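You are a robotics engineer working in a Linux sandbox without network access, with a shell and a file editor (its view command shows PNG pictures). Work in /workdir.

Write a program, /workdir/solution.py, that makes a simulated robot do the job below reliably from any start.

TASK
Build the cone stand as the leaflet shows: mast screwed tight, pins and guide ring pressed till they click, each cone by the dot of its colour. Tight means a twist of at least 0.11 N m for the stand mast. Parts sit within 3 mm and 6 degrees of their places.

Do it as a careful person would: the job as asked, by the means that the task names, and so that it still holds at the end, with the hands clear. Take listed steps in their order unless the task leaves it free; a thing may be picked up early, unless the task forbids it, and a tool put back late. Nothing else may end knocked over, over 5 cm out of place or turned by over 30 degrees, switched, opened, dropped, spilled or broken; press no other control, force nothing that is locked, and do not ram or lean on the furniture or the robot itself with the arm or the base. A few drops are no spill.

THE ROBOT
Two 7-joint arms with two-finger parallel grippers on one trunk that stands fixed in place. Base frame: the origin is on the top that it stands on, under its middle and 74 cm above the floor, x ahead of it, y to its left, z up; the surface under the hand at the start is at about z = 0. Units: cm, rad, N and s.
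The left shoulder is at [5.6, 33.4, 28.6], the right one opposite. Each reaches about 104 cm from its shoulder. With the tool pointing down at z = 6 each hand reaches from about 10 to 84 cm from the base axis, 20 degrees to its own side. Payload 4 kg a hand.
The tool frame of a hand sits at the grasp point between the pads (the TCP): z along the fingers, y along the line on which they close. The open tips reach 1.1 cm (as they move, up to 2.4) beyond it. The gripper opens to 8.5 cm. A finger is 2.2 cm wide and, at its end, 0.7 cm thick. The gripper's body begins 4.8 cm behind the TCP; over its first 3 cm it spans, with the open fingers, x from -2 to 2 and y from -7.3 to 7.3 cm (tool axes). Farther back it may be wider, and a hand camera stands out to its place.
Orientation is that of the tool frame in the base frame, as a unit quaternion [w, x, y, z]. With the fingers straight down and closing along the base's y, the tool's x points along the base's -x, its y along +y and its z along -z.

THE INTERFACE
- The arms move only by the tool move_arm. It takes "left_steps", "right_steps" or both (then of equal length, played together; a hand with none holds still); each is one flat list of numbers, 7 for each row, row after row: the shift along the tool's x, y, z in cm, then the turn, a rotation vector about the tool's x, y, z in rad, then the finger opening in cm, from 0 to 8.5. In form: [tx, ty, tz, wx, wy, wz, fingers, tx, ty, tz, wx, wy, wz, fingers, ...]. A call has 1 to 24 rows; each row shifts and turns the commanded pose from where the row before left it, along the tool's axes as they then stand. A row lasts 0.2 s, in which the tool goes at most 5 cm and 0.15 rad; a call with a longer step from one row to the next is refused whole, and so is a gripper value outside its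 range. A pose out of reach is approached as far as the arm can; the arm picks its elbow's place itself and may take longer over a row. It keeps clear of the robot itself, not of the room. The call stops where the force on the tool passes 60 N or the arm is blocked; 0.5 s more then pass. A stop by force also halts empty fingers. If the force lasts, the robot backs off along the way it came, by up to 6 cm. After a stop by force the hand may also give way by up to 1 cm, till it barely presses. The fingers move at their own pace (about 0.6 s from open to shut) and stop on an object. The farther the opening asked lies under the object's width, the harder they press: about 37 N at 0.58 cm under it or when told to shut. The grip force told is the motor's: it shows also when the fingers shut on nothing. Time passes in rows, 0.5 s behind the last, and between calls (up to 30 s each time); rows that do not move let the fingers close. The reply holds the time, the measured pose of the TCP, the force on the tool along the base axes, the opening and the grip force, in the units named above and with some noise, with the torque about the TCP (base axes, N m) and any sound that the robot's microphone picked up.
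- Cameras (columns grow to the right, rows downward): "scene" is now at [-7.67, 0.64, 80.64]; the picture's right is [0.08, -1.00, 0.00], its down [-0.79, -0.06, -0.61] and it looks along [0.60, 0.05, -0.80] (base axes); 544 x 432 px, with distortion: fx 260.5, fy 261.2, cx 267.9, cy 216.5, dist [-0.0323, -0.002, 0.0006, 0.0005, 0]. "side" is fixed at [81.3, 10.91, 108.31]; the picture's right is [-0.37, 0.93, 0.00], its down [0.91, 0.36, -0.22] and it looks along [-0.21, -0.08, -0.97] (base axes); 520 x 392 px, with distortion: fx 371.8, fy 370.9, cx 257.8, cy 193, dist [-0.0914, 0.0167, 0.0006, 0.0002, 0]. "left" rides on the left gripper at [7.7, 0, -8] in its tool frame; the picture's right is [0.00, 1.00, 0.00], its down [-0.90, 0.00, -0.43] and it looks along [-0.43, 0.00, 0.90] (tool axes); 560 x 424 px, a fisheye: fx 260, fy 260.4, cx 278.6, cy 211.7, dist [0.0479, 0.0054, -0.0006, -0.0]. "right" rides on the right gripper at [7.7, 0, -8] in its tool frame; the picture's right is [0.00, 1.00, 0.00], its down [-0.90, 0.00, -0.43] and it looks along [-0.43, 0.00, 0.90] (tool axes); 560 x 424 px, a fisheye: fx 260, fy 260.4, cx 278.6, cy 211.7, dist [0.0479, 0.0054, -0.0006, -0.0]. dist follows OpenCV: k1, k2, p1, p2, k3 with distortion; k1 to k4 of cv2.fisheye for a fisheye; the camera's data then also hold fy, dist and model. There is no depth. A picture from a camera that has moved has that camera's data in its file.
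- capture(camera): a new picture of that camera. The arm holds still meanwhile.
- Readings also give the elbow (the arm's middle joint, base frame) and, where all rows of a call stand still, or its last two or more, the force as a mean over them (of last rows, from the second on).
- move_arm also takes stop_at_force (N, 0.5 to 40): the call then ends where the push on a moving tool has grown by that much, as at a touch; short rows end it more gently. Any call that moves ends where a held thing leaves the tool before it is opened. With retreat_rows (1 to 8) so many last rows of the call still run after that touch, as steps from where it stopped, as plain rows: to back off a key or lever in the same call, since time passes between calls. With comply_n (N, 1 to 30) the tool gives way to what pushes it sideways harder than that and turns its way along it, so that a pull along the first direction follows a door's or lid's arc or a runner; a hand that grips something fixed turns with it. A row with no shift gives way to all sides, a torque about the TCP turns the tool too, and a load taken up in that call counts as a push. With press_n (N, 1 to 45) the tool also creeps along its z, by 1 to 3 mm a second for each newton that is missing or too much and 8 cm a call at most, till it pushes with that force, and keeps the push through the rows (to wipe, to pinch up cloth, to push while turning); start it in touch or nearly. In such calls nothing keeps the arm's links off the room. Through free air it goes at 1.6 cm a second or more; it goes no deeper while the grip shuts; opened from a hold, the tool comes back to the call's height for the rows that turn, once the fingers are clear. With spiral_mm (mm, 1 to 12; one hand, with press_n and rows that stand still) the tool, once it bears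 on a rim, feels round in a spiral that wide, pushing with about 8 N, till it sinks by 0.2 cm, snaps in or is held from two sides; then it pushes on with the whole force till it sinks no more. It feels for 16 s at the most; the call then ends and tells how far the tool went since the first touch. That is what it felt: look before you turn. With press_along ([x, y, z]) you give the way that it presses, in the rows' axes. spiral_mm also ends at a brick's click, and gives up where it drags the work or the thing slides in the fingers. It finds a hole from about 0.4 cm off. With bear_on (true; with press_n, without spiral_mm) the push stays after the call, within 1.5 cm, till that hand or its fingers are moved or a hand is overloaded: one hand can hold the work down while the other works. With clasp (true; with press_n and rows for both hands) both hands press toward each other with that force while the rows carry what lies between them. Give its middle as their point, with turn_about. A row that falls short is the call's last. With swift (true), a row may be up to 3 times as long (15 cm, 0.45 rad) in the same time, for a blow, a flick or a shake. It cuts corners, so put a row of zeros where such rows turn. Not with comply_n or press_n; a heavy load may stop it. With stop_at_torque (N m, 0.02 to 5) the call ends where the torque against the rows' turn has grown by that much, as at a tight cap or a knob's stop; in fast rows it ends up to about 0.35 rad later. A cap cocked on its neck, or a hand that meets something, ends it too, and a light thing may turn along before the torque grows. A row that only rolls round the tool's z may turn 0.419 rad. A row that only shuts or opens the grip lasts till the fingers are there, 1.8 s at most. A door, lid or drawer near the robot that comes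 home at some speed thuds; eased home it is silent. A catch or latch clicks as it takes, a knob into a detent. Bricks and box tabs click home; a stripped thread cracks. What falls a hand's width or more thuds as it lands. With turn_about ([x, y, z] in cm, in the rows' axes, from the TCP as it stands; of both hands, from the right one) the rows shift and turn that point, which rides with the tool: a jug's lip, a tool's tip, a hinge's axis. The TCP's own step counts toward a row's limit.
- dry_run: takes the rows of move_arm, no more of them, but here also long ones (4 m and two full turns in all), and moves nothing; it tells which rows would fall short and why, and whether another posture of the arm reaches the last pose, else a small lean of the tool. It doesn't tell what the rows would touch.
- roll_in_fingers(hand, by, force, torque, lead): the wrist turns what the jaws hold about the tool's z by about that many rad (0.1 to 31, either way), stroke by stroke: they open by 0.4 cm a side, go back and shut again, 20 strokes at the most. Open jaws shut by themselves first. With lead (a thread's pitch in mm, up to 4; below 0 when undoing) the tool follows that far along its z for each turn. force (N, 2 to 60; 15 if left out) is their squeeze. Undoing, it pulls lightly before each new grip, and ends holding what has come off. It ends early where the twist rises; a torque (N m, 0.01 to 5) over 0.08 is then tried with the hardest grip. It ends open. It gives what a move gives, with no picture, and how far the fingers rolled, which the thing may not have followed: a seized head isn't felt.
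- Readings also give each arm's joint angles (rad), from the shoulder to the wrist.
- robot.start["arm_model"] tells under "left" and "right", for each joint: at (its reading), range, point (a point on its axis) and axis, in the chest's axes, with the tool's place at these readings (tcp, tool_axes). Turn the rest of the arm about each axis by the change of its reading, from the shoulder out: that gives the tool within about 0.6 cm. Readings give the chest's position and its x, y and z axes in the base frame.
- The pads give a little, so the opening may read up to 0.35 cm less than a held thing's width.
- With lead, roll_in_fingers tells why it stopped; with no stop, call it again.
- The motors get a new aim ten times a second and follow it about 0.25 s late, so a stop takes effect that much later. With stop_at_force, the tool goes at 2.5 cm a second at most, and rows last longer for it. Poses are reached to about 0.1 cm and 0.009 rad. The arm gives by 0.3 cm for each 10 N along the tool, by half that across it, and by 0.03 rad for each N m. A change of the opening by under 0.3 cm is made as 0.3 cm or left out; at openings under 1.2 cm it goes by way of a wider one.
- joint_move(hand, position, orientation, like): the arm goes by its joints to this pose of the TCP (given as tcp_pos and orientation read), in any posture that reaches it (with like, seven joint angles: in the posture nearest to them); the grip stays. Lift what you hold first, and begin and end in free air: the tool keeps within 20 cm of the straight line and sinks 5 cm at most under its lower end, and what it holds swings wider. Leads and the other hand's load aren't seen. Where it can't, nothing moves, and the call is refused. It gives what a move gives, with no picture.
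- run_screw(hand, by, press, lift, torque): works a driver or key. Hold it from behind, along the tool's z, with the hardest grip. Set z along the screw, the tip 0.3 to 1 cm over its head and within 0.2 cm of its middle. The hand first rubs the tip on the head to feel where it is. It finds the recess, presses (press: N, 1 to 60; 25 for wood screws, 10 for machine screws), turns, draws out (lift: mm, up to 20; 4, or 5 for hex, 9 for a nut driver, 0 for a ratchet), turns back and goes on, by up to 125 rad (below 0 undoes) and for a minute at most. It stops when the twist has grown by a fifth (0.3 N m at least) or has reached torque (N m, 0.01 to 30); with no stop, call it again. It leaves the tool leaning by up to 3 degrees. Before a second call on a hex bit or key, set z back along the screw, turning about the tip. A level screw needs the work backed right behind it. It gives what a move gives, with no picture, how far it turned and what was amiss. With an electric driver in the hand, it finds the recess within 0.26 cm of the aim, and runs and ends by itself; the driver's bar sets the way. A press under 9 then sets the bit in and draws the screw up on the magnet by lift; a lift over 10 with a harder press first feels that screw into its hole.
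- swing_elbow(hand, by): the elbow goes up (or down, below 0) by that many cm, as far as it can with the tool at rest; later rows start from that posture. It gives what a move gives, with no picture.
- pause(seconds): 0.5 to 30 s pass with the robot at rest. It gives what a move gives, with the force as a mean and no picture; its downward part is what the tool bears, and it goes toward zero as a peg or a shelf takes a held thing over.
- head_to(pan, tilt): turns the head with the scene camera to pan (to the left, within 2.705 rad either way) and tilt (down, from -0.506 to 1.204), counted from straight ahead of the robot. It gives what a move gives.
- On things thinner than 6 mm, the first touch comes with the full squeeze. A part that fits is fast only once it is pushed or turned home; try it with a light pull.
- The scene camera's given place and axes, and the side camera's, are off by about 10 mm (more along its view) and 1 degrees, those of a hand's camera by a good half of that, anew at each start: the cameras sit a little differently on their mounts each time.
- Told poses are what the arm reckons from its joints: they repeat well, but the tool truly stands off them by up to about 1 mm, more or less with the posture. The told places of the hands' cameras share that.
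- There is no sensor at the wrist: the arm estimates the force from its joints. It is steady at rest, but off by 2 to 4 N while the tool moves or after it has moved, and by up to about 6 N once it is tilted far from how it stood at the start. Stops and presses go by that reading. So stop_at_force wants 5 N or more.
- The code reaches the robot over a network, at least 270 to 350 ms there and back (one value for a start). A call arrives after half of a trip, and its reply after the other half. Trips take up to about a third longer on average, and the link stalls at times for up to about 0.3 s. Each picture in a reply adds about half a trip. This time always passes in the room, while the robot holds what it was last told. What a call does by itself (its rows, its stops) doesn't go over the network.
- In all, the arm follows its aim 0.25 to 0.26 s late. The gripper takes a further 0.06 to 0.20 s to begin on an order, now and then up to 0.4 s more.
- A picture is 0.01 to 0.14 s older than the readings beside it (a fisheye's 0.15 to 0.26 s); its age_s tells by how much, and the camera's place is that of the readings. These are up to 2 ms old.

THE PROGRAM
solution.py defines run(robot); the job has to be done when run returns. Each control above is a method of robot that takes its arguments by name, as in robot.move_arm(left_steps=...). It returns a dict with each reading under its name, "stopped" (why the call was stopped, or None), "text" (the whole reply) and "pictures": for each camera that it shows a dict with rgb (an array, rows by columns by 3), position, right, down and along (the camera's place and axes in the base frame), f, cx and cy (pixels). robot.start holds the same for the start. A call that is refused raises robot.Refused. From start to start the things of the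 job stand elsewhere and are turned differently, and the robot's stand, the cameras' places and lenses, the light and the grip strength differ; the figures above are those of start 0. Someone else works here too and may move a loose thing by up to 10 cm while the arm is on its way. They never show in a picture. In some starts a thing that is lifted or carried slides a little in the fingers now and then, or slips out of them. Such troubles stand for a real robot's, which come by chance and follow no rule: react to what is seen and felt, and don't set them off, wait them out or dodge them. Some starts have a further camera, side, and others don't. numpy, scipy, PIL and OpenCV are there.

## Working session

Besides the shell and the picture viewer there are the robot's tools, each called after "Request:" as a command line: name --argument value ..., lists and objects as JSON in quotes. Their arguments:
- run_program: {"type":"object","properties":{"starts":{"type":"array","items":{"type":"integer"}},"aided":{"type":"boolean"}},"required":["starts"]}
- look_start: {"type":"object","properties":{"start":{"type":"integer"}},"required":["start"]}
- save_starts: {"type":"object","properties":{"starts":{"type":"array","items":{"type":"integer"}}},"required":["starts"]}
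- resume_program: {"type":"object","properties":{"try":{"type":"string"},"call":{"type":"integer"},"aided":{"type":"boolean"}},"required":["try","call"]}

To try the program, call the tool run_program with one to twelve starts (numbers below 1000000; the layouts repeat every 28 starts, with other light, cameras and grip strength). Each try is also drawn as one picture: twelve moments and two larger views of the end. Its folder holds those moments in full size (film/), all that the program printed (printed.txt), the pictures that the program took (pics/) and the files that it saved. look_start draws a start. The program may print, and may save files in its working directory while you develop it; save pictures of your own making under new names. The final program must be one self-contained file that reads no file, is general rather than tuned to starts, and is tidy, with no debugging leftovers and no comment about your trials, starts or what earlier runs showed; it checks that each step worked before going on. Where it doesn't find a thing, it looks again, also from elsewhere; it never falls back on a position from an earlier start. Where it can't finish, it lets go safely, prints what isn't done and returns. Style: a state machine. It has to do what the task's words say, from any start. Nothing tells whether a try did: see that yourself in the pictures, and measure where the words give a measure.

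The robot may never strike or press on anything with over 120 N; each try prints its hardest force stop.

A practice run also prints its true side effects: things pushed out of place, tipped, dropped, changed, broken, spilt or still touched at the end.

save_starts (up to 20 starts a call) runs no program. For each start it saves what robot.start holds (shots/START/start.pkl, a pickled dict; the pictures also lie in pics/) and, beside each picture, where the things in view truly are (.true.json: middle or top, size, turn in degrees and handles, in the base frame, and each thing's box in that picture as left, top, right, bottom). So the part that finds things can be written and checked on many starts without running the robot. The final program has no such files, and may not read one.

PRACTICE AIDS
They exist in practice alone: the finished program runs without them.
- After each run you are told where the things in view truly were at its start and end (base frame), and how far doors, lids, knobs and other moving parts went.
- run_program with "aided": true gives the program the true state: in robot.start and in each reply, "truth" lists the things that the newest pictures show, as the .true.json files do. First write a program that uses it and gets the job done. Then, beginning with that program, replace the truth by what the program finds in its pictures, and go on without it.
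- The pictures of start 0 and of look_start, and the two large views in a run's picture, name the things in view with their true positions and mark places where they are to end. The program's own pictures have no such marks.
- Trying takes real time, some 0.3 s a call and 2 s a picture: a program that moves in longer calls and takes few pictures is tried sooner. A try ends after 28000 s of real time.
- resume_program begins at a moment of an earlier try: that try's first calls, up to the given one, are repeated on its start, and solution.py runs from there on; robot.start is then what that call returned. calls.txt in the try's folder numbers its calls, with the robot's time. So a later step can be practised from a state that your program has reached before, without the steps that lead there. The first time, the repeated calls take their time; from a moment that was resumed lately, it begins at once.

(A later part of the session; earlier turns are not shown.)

```bash
cd /workdir && ls && wc -l src/*.py && cat build.sh && cat ed.py
```

```text
build.sh
c1.pkl
c2.pkl
cache
cal14.pkl
corr0_left.npy
corr0_right.npy
crop.py
dev.py
dev_tail.py
e1.py
e2.py
ed.py
exp1.py
explib.sh
lib0.py
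m_scene.png
mem.py
memlog.txt
mock.py
mont.py
mounts0.pkl
o1.txt
o2.txt
offs.py
pics
prof.out
prof.py
runs
shots
sol.py
solution.py
src
src_v1
src_v2
src_v3
start0
t.py
t1.py
t10.py
t11.py
t12.py
t13.py
t14.py
t15.py
t16.py
t17.py
t18.py
t19.py
t2.py
t20.py
t21.py
t22.py
t23.py
t24.py
t25.py
t26.py
t27.py
t28.py
t29.py
t3.py
t30.py
t31.py
t32.py
t4.py
t5.py
t6.py
t7.py
t8.py
t9.py
tr.py
truthlist.py
tu.py
v.png
v2.png
v3.png
vis0.py
  283 src/a_geometry.py
  379 src/b_vision.py
  199 src/c_search.py
  243 src/d_planning.py
  185 src/e_hand.py
  302 src/f_bench.py
  512 src/g_job.py
 2103 total
cd /workdir; cat src/[a-z]_*.py > sol.py; cat sol.py dev_tail.py > dev.py
def sub(f,a,b):
    f='src/'+[x for x in __import__('os').listdir('src') if x.startswith(f+'_')][0] if len(f)==1 else f
    s=open(f).read(); assert s.count(a)==1,(f,a,s.count(a)); open(f,'w').write(s.replace(a,b))
```

```bash
cd /workdir && cat src/a_geometry.py src/b_vision.py
```

```text
"""Builds the cone stand in the leaflet's order: mast, pins, holders, cones, guide ring.

Lengths are in cm, angles in rad, forces in N. Every part is a solid of revolution whose
own frame has its origin in the middle of its lower end and z along its axis.
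"""
import collections
import itertools

import cv2
import numpy as np
from scipy.ndimage import gaussian_filter1d
from scipy.optimize import least_squares
from scipy.spatial import ConvexHull
from scipy.spatial.distance import cdist
from scipy.spatial.transform import Rotation

# ---------------------------------------------------------------------------- geometry

X, Y, Z = np.eye(3)
DOWN = np.diag([-1.0, 1.0, -1.0])


def vec(*values):
    return np.array(values, float)


def norm(v):
    return np.sqrt(np.einsum("...i,...i", v, v))


def unit(v):
    return v / (norm(v)[..., None] + 1e-12)


def wrap(angle, period=2 * np.pi):
    return (angle + period / 2) % period - period / 2


def turn(rotvec):
    return Rotation.from_rotvec(rotvec).as_matrix()


def heading(angle):
    """Level unit vectors at these angles."""
    angle = np.asarray(angle, float)
    return np.stack([np.cos(angle), np.sin(angle), 0 * angle], -1)


def bearing(v):
    return np.arctan2(v[..., 1], v[..., 0])


def swing(a, b):
    """Rotation vector of the shortest turn from direction a to direction b."""
    axis = np.cross(a, b)
    return unit(axis) * np.arctan2(norm(axis), np.sum(a * b, -1))[..., None]


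def ramp(x, zero, one):
    return np.clip((x - zero) / (one - zero), 0, 1)


def angles(count):
    return np.arange(count) * 2 * np.pi / count


class Pose:
    def __init__(self, p=(0, 0, 0), R=np.eye(3)):
        self.p, self.R = np.array(p, float), R

    def __matmul__(self, other):
        return Pose(self.apply(other.p), self.R @ other.R)

    def inverse(self):
        return Pose(-self.R.T @ self.p, self.R.T)

    def apply(self, points):
        return points @ self.R.T + self.p

    def local(self, points):
        return (points - self.p) @ self.R

    def shifted(self, shift):
        return Pose(self.p + shift, self.R)

    def turned(self, rotvec, about):
        R = turn(rotvec)
        return Pose(about + R @ (self.p - about), R @ self.R)

    def at(self, height):
        """The point on the z axis at this height."""
        return self.p + height * self.axis

    @property
    def axis(self):
        return self.R[:, 2]

    @property
    def tilt(self):
        return np.arccos(np.clip(self.R[2, 2], -1, 1))

    @property
    def yaw(self):
        return bearing(self.R[:, 0])


# ---------------------------------------------------------------------------- the kit

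class Solid:
    """One evenly coloured piece of a part, given by its (height, radius) profile."""

    def __init__(self, look, *profile):
        self.look = look
        self.h, self.r = np.array(profile, float).T
        self.middle = (self.h[0] + self.h[-1]) / 2
        heights = np.linspace(self.h[0], self.h[-1], 9)[1:-1]
        ring = self.radius(heights)[:, None, None] * heading(angles(5))
        self.skin = (self.r[:, None, None] * heading(angles(12)) + self.h[:, None, None] * Z).reshape(-1, 3)
        self.inside = (0.75 * ring + heights[:, None, None] * Z).reshape(-1, 3)
        self.around = (ring + 0.6 * unit(ring) + heights[:, None, None] * Z).reshape(-1, 3)

    def radius(self, h):
        return np.interp(h, self.h, self.r, left=-1.0, right=-1.0)

    def crossed(self, eye, points, beyond=False, skin=0.02):
        """Whether the sight lines to these points (and on beyond them) pass through it."""
        ray = unit(points - eye)
        flat = np.maximum(ray[:, 0] ** 2 + ray[:, 1] ** 2, 1e-9)
        nearest = -(ray[:, :2] @ eye[:2]) / flat
        miss = eye[:2] @ eye[:2] - flat * nearest ** 2
        half = np.sqrt(np.maximum(self.r.max() ** 2 - miss, 0) / flat)
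        rise = np.where(abs(ray[:, 2]) < 1e-6, 1e-6, ray[:, 2])
        ends = np.sort((self.h[[0, -1]] + [skin, -skin] - eye[2]) / rise[:, None], 1)
        first = np.maximum(np.maximum(nearest - half, ends[:, 0]), 0)
        last = np.minimum(nearest + half, ends[:, 1])
        if not beyond:
            last = np.minimum(last, norm(points - eye) - 0.1)
        steps = first[:, None] + (last - first)[:, None] * np.linspace(0, 1, 40)
        q = eye + steps[..., None] * ray[:, None]
        return (last > first) & (norm(q[..., :2]) < self.radius(q[..., 2]) - skin).any(1)

    def outline(self, eye, spacing):
        """Points of the silhouette seen from eye, with its tangents and outward directions."""
        rows = []
        for h, r in zip(self.h, self.r):
            out = heading(angles(int(np.clip(2 * np.pi * r / spacing, 12, 64))))
            rows.append((r * out + h * Z, np.cross(Z, out), out))
        for h0, h1, r0, r1 in zip(self.h, self.h[1:], self.r, self.r[1:]):
            slope = (r1 - r0) / (h1 - h0)
            cosine = (r0 + slope * (eye[2] - h0)) / (norm(eye[:2]) + 1e-9)
            if h1 - h0 > 0.25 and abs(cosine) < 1:
                h = np.linspace(h0, h1, int(np.clip((h1 - h0) / spacing, 1, 30)) + 2)[1:-1, None]
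                for side in (-1, 1):
                    out = heading(bearing(eye) + side * np.arccos(cosine)) + 0 * h
                    rows.append(((r0 + slope * (h - h0)) * out + h * Z, Z + slope * out, out))
        points, tangents, outward = (np.vstack(column) for column in zip(*rows))
        keep = ~self.crossed(eye, points, beyond=True, skin=0.015)
        return points[keep], tangents[keep], outward[keep]


class Kind:
    """A sort of part: its pieces (the first is the one searched for) and how it is held."""

    def __init__(self, name, solids, grip_height, opening, lying):
        self.name, self.solids = name, solids
        self.grip_height = grip_height      # where the middle of the pads goes
        self.grip_width = self.width(grip_height)
        self.opening = opening              # of the fingers on their way to it
        self.lying = lying                  # on its side: height of the origin, rise of the axis
        self.length = max(solid.h[-1] for solid in solids)
        self.rims = vec(*[(0, side * self.radius(h), h) for h in np.linspace(0.02, 0.98, 12) * self.length
                          for side in (-1, 1)])
        self.balls = np.array([ball for h in np.arange(0.28, self.length, 0.7) for ball in self.balls_at(h)])

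    def radius(self, h):
        return np.max([solid.radius(h) for solid in self.solids], 0)

    def width(self, height):
        """What the fingers close to with the middle of the pads at this height."""
        return 2 * self.radius(height + np.linspace(-1.5, 1.5, 7)).max()

    def balls_at(self, h):
        """Balls (x, y, z, radius) that fill the part at this height."""
        radius = max(self.radius(h), self.radius(h + 0.4))
        size = min(radius, max(0.7, min(h, self.length - h) + 0.4))
        if size > radius - 0.45:
            return [(0, 0, min(h, self.length + 0.3 - radius), radius)]
        return [(*((radius - size) * out + h * Z), size) for out in heading(angles(8))]


def cone_kind(colour):
    thread = Solid(colour, (0.3, 2.33), (8.45, 1.74), (9.0, 1.0))
    core = Solid("steel", (9.0, 0.93), (9.99, 0.87))
    bore = Solid("shade", (9.99, 0.59), (10.0, 0.59))
    foot = Solid(None, (0.0, 2.42), (0.3, 2.42))
    return Kind(colour + " cone", [thread, core, bore, foot], 8.3, 6.2, (2.42, -0.07))


COLOURS = ("red", "yellow", "green", "blue")
MAST = Kind("mast", [Solid("purple", (16.9, 1.1), (19.9, 1.1)),
                     Solid("steel", (0.0, 0.8), (16.9, 0.8)),
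                     Solid("steel", (19.9, 0.4), (21.2, 0.4))], 18.2, 4.6, (0.8, 0.018))
PIN = Kind("pin", [Solid("purple", (0.0, 0.22), (0.12, 0.33), (1.2, 0.33), (1.201, 0.8), (1.5, 0.8),
                         (1.501, 0.4), (8.5, 0.4), (8.8, 0.22))], 3.85, 2.6, (0.87, -0.056))
HOLDER = Kind("holder", [Solid("dark", (0.3, 1.32), (4.05, 0.95), (4.2, 0.82)),
                         Solid("steel", (0.0, 2.2), (0.3, 2.2))], 3.7, 4.4, (2.1, -0.32))
RING = Kind("guide ring", [Solid("purple", (0.0, 1.08), (2.5, 1.08), (2.7, 0.92))], 2.6, 4.4, None)
CONES = {colour: cone_kind(colour) for colour in COLOURS}
TAPERED = (HOLDER, *CONES.values())         # these may tip in the fingers
KIT = {MAST: 1, PIN: 4, HOLDER: 4, **{cone: 1 for cone in CONES.values()}, RING: 1}

RING_RADIUS, WIRE_RADIUS = 7.05, 0.2
HOOP, SPOKES = heading(angles(48)), np.repeat(heading(angles(4)), 8, 0)
WIRES = WIRE_RADIUS * Z + np.vstack([RING_RADIUS * HOOP, SPOKES * np.tile(np.linspace(2, 6.3, 8), 4)[:, None]])
RING.rims = WIRES[1::2]
RING.balls = np.vstack([RING.balls, np.c_[RING.rims, np.full(len(RING.rims), 0.4)]])

BASE_HALF, BASE_TOP = 9.0, 1.8
CORNERS = vec([1, 1, 0], [-1, 1, 0], [-1, -1, 0], [1, -1, 0])
HOLES, HOLE_RADIUS = 5.0 * CORNERS + BASE_TOP * Z, 0.38
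DOTS, DOT_RADIUS = 7.9 * CORNERS + BASE_TOP * Z, 0.74
TRAY_FLOOR, PIN_IN_RACK, CRADLE_AXIS = 0.45, 0.8, 2.1

# The leaflet's stand is a wedge; its sheet leans back from the front edge.
LEAFLET = vec(*[(x, y, z) for x in (-21, 21) for y, z in ((-9.65, 0), (5.2, 26.5), (9.65, 0))])


class Part:
    def __init__(self, kind, pose):
        self.kind, self.pose = kind, pose
        self.slot = None                    # set once it is built in

    @property
    def centre(self):
        return self.pose.at(self.kind.length / 2)

    @property
    def balls(self):
        return np.c_[self.pose.apply(self.kind.balls[:, :3]), self.kind.balls[:, 3]]

    @property
    def upright(self):
        return self.pose.tilt < 0.5


# ---------------------------------------------------------------------------- the gripper

CAMERA_MOUNT = Pose((7.687, 0.0, -7.995), np.array([[0.0, -0.9026, -0.4305],
                                                    [1.0, 0.0, 0.0],
                                                    [0.0, -0.4305, 0.9026]]))
PAD_LENGTH = 3.75


def tip_reach(opening):
    """How far the fingertips stand beyond the TCP."""
    return 1.05 + 5.5 * (np.sqrt(1 - ((opening / 2 - 0.49) / 5.7) ** 2) - 0.751)


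def gripper_hulls(opening):
    """Convex pieces of the gripper that its own camera sees, as corners in the tool frame."""
    y, tip = opening / 2, tip_reach(opening)
    sections = [(1.2, [(y - 0.05, tip + 0.1), (y + 0.8, tip + 0.1), (y + 1.55, tip - 0.6),
                       (y + 1.55, tip - 4.2), (y - 0.05, tip - 4.2)]),
                (1.45, [(y + 0.6, tip - 3.5), (y + 3.0, tip - 3.7), (7.2, -6.0), (6.4, -8.8),
                        (y + 1.0, tip - 5.0)]),
                (2.05, [(y + 0.05, tip - 4.0), (y + 1.6, tip - 4.0), (2.2, -7.5), (0.5, -7.0)]),
                (2.05, [(0.0, -4.6), (2.2, -4.5), (4.4, -8.0), (0.0, -8.0)])]
    return [vec(*[(x, side * a, b) for a, b in section for x in (-half, half)])
            for half, section in sections for side in (-1, 1)]


def gripper_balls(opening):
    """Balls (x, y, z, radius) that fill the gripper, its camera and the wrist, in the tool frame."""
    y, tip, outer = opening / 2, tip_reach(opening), 4.9 + 0.1 * opening
    side = [(x, y + 0.42, tip - 0.48, 0.48) for x in (-0.68, 0, 0.68)]
    side += [(x, y + 0.72, tip - back, 0.78) for x in (-0.4, 0.4) for back in (1.4, 2.4, 3.4)]
    side += [(0, y + 1.7, tip - 4.9, 1.6), (0, (y + 1.7 + outer) / 2, tip / 2 - 5.5, 1.7),
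             (0, outer, -6.2, 1.7), (0, 4.2, -8.2, 2.0), (0, 2.0, -7.6, 2.3),
             (6.5, 3.0, -15.3, 1.9), (4.0, 3.2, -15.3, 1.8)]
    middle = [(0, 0, -6.9, 2.2), (-3.9, 0, -9, 2.0), (-3.9, 0, -11, 2.0), (8.3, 0, -9.7, 2.1),
              (5.5, 0, -11, 1.8), (6.5, 0, -15.3, 1.9), (0, 0, -27, 5.3), (0, 0, -31, 6.0)]
    middle += [(0, 0, -back, 3.95) for back in (11.5, 14, 17, 20, 23)]
    return np.vstack([side, np.array(side) * [1, -1, 1, 1], middle])


# ---------------------------------------------------------------------------- pictures

class View:
    """A picture with its camera. A hand camera's view also knows the tool's pose."""

    def __init__(self, picture, hand=None, tool=None, opening=None):
        self.rgb = np.ascontiguousarray(picture["rgb"])
        self.focal = vec(picture["f"], picture.get("fy", picture["f"]))
        self.centre = vec(picture["cx"], picture["cy"])
        self.dist = np.r_[picture.get("dist", []), np.zeros(5)]
        self.fisheye = picture.get("model") == "fisheye"
        self.camera = told_camera(picture)
        self.hand, self.tool, self.opening = hand, tool, opening
        self.looks = {}
        self.usable = np.ones(self.rgb.shape[:2], np.uint8)
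        if hand is not None:
            self.remount(hand.mount)

    def remount(self, mount):
        """Places the camera by this pose on the tool and masks the gripper out."""
        self.camera = self.tool @ mount
        self.usable[:] = 0
        cv2.circle(self.usable, tuple(int(c) for c in self.centre), int(1.1 * self.focal[0]), 1, -1)
        self.mask_gripper(self.tool, self.opening)

    def mask_gripper(self, tool, opening):
        usable = self.without([tool.apply(corners) for corners in gripper_hulls(opening)])
        self.usable = cv2.erode(usable, np.ones((3, 3), np.uint8))

    def without(self, bodies):
        """The usable pixels that none of these convex bodies covers."""
        mask = self.usable.copy()
        for corners in bodies:
            if np.all(self.camera.local(corners)[:, 2] > -3):
                cv2.fillConvexPoly(mask, cv2.convexHull(self.project(corners).astype(np.int32)), 0)
        return mask

    def project(self, points, camera=None):
        q = (camera or self.camera).local(points)
        k, r = self.dist, norm(q[..., :2]) + 1e-12
        if self.fisheye:
            t = np.arctan2(r, q[..., 2])
            s = t * t
            m = q[..., :2] * (t * (1 + s * (k[0] + s * (k[1] + s * (k[2] + s * k[3])))) / r)[..., None]
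        else:
            depth = np.maximum(q[..., 2], r / 1.8)
            x, y = q[..., 0] / depth, q[..., 1] / depth
            s = x * x + y * y
            gain = 1 + s * (k[0] + s * (k[1] + s * k[4]))
            m = np.stack([x * gain + 2 * k[2] * x * y + k[3] * (s + 2 * x * x),
                          y * gain + k[2] * (s + 2 * y * y) + 2 * k[3] * x * y], -1)
        return m * self.focal + self.centre

    def rays(self, pixels):
        m, k = (pixels - self.centre) / self.focal, self.dist
        t = d = norm(m)
        for _ in range(8):
            t = d / (1 + t * t * (k[0] + t * t * k[1]))
        t = t if self.fisheye else np.arctan(t)
        return np.c_[unit(m) * np.sin(t)[:, None], np.cos(t)] @ self.camera.R.T

    def pixel_size(self, point):
        return norm(point - self.camera.p) / self.focal[0]

    @staticmethod
    def read(image, pixels, method=cv2.INTER_LINEAR):
        """The image's values at any array of pixel positions; zero outside it."""
        flat = pixels.reshape(-1, 2).astype(np.float32)
        padded = np.vstack([flat, np.zeros((1024 - len(flat) % 1024, 2), np.float32)])
        values = cv2.remap(image, padded.reshape(-1, 1024, 2), None, method).astype(np.float32)
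< truncated lines 356-363 >
...to 255, how much it looks like this material."""
        if not self.looks:
            self.looks = material_maps(self.rgb)
        return self.looks[name]

    def like(self, name, pixels):
        """The same at these pixel positions, from 0 to 1."""
        return self.read(self.look(name), pixels) / 255


def told_camera(picture):
    u, _, v = np.linalg.svd(np.array([picture["right"], picture["down"], picture["along"]]).T)
    return Pose(picture["position"], u @ v)


def material_maps(rgb):
    smooth = cv2.GaussianBlur(rgb.astype(np.float32), (0, 0), 0.7)
    log = np.log(smooth + 8)
    red, blue = log[..., 0] - log[..., 1], log[..., 2] - log[..., 1]
    value = smooth.max(-1) / np.percentile(smooth.max(-1), 90)
    chroma = np.maximum(np.maximum(red, blue), 0) - np.minimum(np.minimum(red, blue), 0)
    slope = np.sqrt(sum(np.sum(np.gradient(smooth, axis=axis) ** 2, -1) for axis in (0, 1)))
    maps = {
        "edge": cv2.GaussianBlur(slope / (slope + 20), (0, 0), 1.2),
        "purple": ramp(red + blue, 0.12, 0.35) * ramp(red - blue, -0.4, -0.2)
        * ramp(red - blue + 0.7 * ramp(value, 0.4, 0.9), 0.75, 0.5),
        "red": ramp(red, 0.2, 0.5) * ramp(0.22 * red - blue, -0.04, 0.04)
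        * ramp(0.7 * red + blue, -0.05, 0.1),
        "yellow": ramp(-blue, 0.3, 0.55) * ramp(-0.4 * blue - red, -0.03, 0.08) * ramp(red, -0.2, -0.05),
        "green": ramp(-np.maximum(red, blue), 0.1, 0.28),
        "blue": ramp(blue, 0.18, 0.33) * ramp(-red, -0.08, 0.05) * ramp(blue + 0.6 * red, -0.05, 0.06),
        "dark": ramp(value, 0.72, 0.45) * ramp(chroma * np.sqrt(np.minimum(value, 0.3) / 0.3), 0.3, 0.18),
        "steel": ramp(chroma, 0.32, 0.18),
        "shade": ramp(chroma, 0.5, 0.3),
        "table": ramp(blue - red, 0.1, 0.2) * ramp(-red, 0.04, 0.1) * ramp(blue, -0.12, -0.04),
        "white": ramp(value, 0.5, 0.75) * ramp(chroma, 0.3, 0.18),
    }
    return {name: np.rint(255 * image).astype(np.uint8) for name, image in maps.items()}


def hidden(eye, points, parts, skip=None):
    """Whether any of these parts stands between the eye and the points."""
    covered = np.zeros(len(points), bool)
    if not len(points):
        return covered
    rays = unit(points - eye)
    for part in parts:
        if norm(np.cross(rays, part.centre - eye)).min() < part.kind.length / 2 + 2.5:
            for solid in part.kind.solids:
                if solid is not skip:
                    covered |= solid.crossed(part.pose.local(eye), part.pose.local(points),
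                                             skin=0.02 if skip else -0.08)
    return covered


def peak(scores, offsets):
    """Place and height of each row's maximum, between the samples."""
    i = np.arange(len(scores))
    k = scores[:, 1:-1].argmax(1) + 1
    a, b, c = scores[i, k - 1], scores[i, k], scores[i, k + 1]
    shift = np.clip((a - c) / np.minimum(2 * (a - 2 * b + c), -1e-9), -1, 1)
    return offsets[k] + shift * (offsets[1] - offsets[0]), b


# ---------------------------------------------------------------------------- finding the base

def find_base(view, near, reach):
    """The likeliest pose of the base (up to quarter turns) within reach of a point, and its score."""
    cell = 0.25
    steps = np.arange(-reach - 12, reach + 12, cell)
    xs, ys = near[0] + steps, near[1] + steps
    grid = np.stack(np.broadcast_arrays(xs[:, None], ys, BASE_TOP), -1)
    pixels = view.project(grid)
    shown = view.shows(pixels)
    plate = view.read(view.rgb.min(-1), pixels)
    closed = cv2.morphologyEx(plate, cv2.MORPH_CLOSE, np.ones((9, 9), np.uint8))
    spots = ramp(1 - plate / (closed + 1), 0.08, 0.35) * shown
    spots = cv2.GaussianBlur(cv2.dilate(spots, np.ones((3, 3), np.uint8)), (0, 0), 1.2)
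    plain = view.like("white", pixels) * shown - spots
    within = norm((grid - near)[..., :2]) < reach
    between = np.vstack([r * heading(angles(4)) for r in (3.5, 5.5, 7.5)] + [3.0 * CORNERS])

    def total(image, offsets):
        return sum(np.roll(image, tuple(-np.rint(o[:2] / cell).astype(int)), (0, 1))
                   for o in offsets) / len(offsets)

    best = (-1.0, None)
    for yaw in np.arange(0, np.pi / 2, 0.045):
        R = turn(yaw * Z)
        score = total(spots, np.vstack([HOLES, DOTS]) @ R.T) * np.maximum(total(plain, between @ R.T), 0)
        i, j = np.unravel_index((score * within).argmax(), score.shape)
        if score[i, j] > best[0]:
            best = (score[i, j], Pose((xs[i], ys[j], 0), R))
    return best[1], best[0]


def refind_base(view, known):
    """The base near its known place, and turned as nearly as can be like it."""
    base, _ = find_base(view, known.p, 13)
    return level_pose([*base.p[:2], known.yaw + wrap(base.yaw - known.yaw, np.pi / 2)])


def base_marks(view, base, parts, slack):
    """The holes and dots that the view shows: their places on the base, and their pixels."""
    out = heading(angles(32))
    design = np.c_[out[:, :2], np.ones(32)]
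    marks, pixels = [], []
    for mark, radius in [(m, HOLE_RADIUS) for m in HOLES] + [(m, DOT_RADIUS) for m in DOTS]:
        centre = base.apply(mark)
        rim = centre + (radius + 0.15) * out
        free = view.shows(view.project(rim)) & ~hidden(view.camera.p, rim, parts)
        if free.mean() < 0.7:
            continue
        tolerance = max(0.03, 0.4 * view.pixel_size(centre))
        for window in (slack, 0.3, 0.22):
            radii = np.linspace(max(radius - window, 0.02), radius + window, 41)
            values = view.read(view.rgb, view.project(centre + out[:, None] * radii[:, None])).min(-1)
            sigma = 0.6 * view.pixel_size(centre) / (radii[1] - radii[0])
            edge, _ = peak(gaussian_filter1d(values, sigma, order=1, mode="nearest"), radii)
            weight = free.astype(float)
            for _ in range(6):
                circle = np.linalg.lstsq(design * weight[:, None], edge * weight, rcond=None)[0]
                error = edge - design @ circle
                weight = free / np.sqrt(1 + (error / tolerance) ** 4)
            centre = centre + vec(circle[0], circle[1], 0)
        contrast = np.median(values[free, -1] - values[free, 0])
        if (np.mean(free & (abs(error) < 1.5 * tolerance)) > 0.62 and contrast > 12
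                and abs(circle[2] - radius) < 0.06 + tolerance):
            marks.append(mark)
            pixels.append(view.project(centre))
    return np.array(marks).reshape(-1, 3), np.array(pixels).reshape(-1, 2)


def level_pose(x):
    return Pose((x[0], x[1], 0), turn(x[2] * Z))


def fit_base(view, base, parts, slack=0.5):
    """Refines the base's pose from one view; returns it and the number of marks that agree."""
    agree = 0
    for window in (slack, 0.3):
        marks, pixels = base_marks(view, base, parts, window)
        if len(marks) < 2:
            return base, 0

        def residuals(x):
            return np.r_[(view.project(level_pose(x).apply(marks)) - pixels).ravel(), 40 * (x[2] - base.yaw)]

        fit = least_squares(residuals, [*base.p[:2], base.yaw], loss="soft_l1", f_scale=0.3)
        base, agree = level_pose(fit.x), int(np.sum(norm(fit.fun[:-1].reshape(-1, 2)) < 1.5))
    return base, agree


def fit_mount(views, sightings, base):
    """Solves for the camera's place on the tool and the base's pose; also gives each view's error."""
    def mount(x):
        return CAMERA_MOUNT @ Pose(x[3:6], turn(x[6:9]))

    def errors(x):
        return [view.project(level_pose(x).apply(marks), view.tool @ mount(x)) - pixels
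                for view, (marks, pixels) in zip(views, sightings)]

    def residuals(x):
        return np.r_[np.vstack(errors(x)).ravel(), 0.3 * x[3:6] / 0.6, 0.3 * x[6:9] / 0.015]

    x = least_squares(residuals, np.r_[base.p[:2], base.yaw, np.zeros(6)],
                      loss="soft_l1", f_scale=0.4, x_scale=[1, 1, 0.1, 1, 1, 1, 0.05, 0.05, 0.05]).x
    return mount(x), level_pose(x), [np.median(norm(e)) for e in errors(x)]


def sight_base(view, base):
    """The base's pose and marks in a view whose camera is only roughly placed, or None."""
    for slack, needed in ((0.6, 3), (0.5, 4), (0.35, 5)):
        sighting = base_marks(view, base, [], slack)
        if len(sighting[0]) < needed:
            return None
        mount, base, errors = fit_mount([view], [sighting], base)
        view.remount(mount)
    return (base, sighting) if errors[0] < 1 else None


def dot_colours(views, base):
    """The colour of the dot at each corner, as the best one-to-one match over the views."""
    hues = dict(zip(COLOURS, heading(np.radians([0, 55, 125, 220]))))
    tints = np.zeros((4, 3))
    for view in views:
        pixels = view.project(base.apply(DOTS[:, None] + 0.3 * CORNERS))
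        colour = view.read(view.rgb, pixels).mean(1) * view.shows(pixels).all(1)[:, None]
        tints += colour @ heading(angles(3))
    return max(itertools.permutations(COLOURS),
               key=lambda order: sum(unit(tint) @ hues[c] for tint, c in zip(tints, order)))


# ---------------------------------------------------------------------------- finding parts

def image_normals(view, points, tangents):
    pixels = view.project(points)
    along = unit(view.project(points + 0.02 * tangents) - pixels)
    return pixels, np.stack([along[:, 1], -along[:, 0]], -1)


def edge_strength(view, pixels, normals, offsets):
    """Relative colour gradient along each normal, and the pixels that it was read at."""
    line = pixels[:, None] + normals[:, None] * offsets[..., None]
    colours = view.read(view.rgb, line)
    slope = norm(gaussian_filter1d(colours, 1.3, axis=1, order=1, mode="nearest"))
    return slope, line


def solid_edges(view, part, solid, others, window):
    """Silhouette points of a piece with the offset (px) and weight of the nearest fitting edge."""
    eye, pose = view.camera.p, part.pose
    points, tangents, outward = solid.outline(pose.local(eye), 3 * view.pixel_size(pose.at(solid.middle)))
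    points, tangents, outward = pose.apply(points), tangents @ pose.R.T, outward @ pose.R.T
    pixels, normals = image_normals(view, points, tangents)
    normals *= np.sign(np.sum((view.project(points + 0.02 * outward) - pixels) * normals, -1))[:, None]
    keep = view.shows(pixels) & view.shows(pixels + 2.5 * normals) & view.shows(pixels - 2.5 * normals)
    keep[keep] = ~(hidden(eye, points[keep], others) | hidden(eye, points[keep], [part], solid))
    points, pixels, normals = points[keep], pixels[keep], normals[keep]
    offsets = np.arange(-window - 3, window + 3.1, 0.5)
    slope, line = edge_strength(view, pixels, normals, offsets)
    match = view.like(solid.look, line)
    inner, outer = np.roll(match, 4, 1), np.roll(match, -4, 1)
    fitting = inner if solid.look == "steel" else inner * ramp(inner - outer, -0.35, 0.4)
    if solid.look in ("dark", "shade"):
        grey = view.read(view.rgb, line).max(-1)
        fitting = inner * ramp(np.roll(grey, -4, 1) / (np.roll(grey, 4, 1) + 5), 1.0, 1.3)
    prior = np.exp(-0.5 * (offsets / (0.7 * window)) ** 2) * (abs(offsets) <= window)
    scores = slope / (slope + 25) * (0.18 + 0.82 * fitting) * prior * view.shows(line)
    rough, strength = peak(scores, offsets)
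    exact, _ = peak(slope * (abs(offsets - rough[:, None]) < 1.3), offsets)
    return points, normals, exact, ramp(strength, 0.04, 0.16)


def wire_edges(view, part, others, window):
    """The same for the middle lines of the guide ring's hoop and spokes."""
    points = part.pose.apply(WIRES)
    pixels, normals = image_normals(view, points, np.vstack([np.cross(Z, HOOP), SPOKES]) @ part.pose.R.T)
    keep = view.shows(pixels + 4 * normals) & view.shows(pixels - 4 * normals)
    keep[keep] = ~hidden(view.camera.p, points[keep], others + [part])
    points, pixels, normals = points[keep], pixels[keep], normals[keep]
    offsets = np.arange(-window - 2, window + 2.1, 0.5)
    half = (WIRE_RADIUS / view.pixel_size(points))[:, None]
    sides = [edge_strength(view, pixels, normals, offsets + side * half)[0] for side in (-1, 1)]
    slope = np.sqrt(sides[0] * sides[1])
    place, strength = peak(slope / (slope + 25) * np.exp(-0.5 * (offsets / window) ** 2), offsets)
    return points, normals, place, 0.5 * ramp(strength, 0.04, 0.16)


def part_edges(view, part, others, window):
    """Measured edges of a part, piece by piece; the last entry tells true edges from lines."""
    found = [(*solid_edges(view, part, solid, others, window), 1.0)
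             for solid in part.kind.solids if solid.look]
    if part.kind is RING:
        found.append((*wire_edges(view, part, others, window), 0.0))
    return found


def fit_part(views, kind, pose, others, spread, frame=np.eye(3), windows=(7, 4, 2.5, 2)):
    """Moves a part's outline onto the edges in the views.

    spread gives the expected shift along and turn about the axes of frame. Returns the
    part and the share of its visible outline that lies on an edge.
    """
    part, start = Part(kind, pose), pose
    pivot = pose.at(kind.grip_height)
    stiffness = np.diag(0.5 / np.r_[spread, 0.25]) ** 2
    x = np.zeros(7)
    for window in windows:
        rows, offsets, weights = [], [], []
        for view in views:
            for points, normals, offset, weight, swell in part_edges(view, part, others, window):
                pixels, arm = view.project(points), points - pivot - frame @ x[:3]
                moves = [axis + 0 * arm for axis in frame.T] + [np.cross(axis, arm) for axis in frame.T]
                rates = [np.sum((view.project(points + 1e-3 * m) - pixels) * normals, -1) * 1e3 for m in moves]
                rows.append(np.c_[np.array(rates).T, np.full(len(points), swell)])
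                offsets.append(offset - swell * x[6])
                weights.append(weight)
        rows, offsets, weights = np.vstack(rows), np.concatenate(offsets), np.concatenate(weights)
        if len(offsets) < 8:
            return part, 0.0
        step = np.zeros(7)
        for scale in np.geomspace(window, max(0.5, window / 5), 6):
            w = 0.3 * weights / (1 + ((offsets - rows @ step) / scale) ** 2) ** 2
            step = np.linalg.solve(rows.T @ (w[:, None] * rows) + stiffness,
                                   rows.T @ (w * offsets) - stiffness @ x)
        x += step
        part = Part(kind, start.turned(frame @ x[3:6], pivot).shifted(frame @ x[:3]))
    return part, np.sum((weights > 0.2) & (abs(offsets - rows @ step) < 1.1)) / (len(offsets) + 6)


def filling(view, part, others):
    """How much of a part's main piece is in sight, and how much of that has its colour."""
    solid = part.kind.solids[0]
    points = part.pose.apply(solid.inside)
    pixels = view.project(points)
    seen = view.shows(pixels) & ~hidden(view.camera.p, points, others)
    share = seen.mean()
    seen &= ~hidden(view.camera.p, points, [part], solid)
    return share, float(view.like(solid.look, pixels)[seen].mean()) if seen.any() else 0.0
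```

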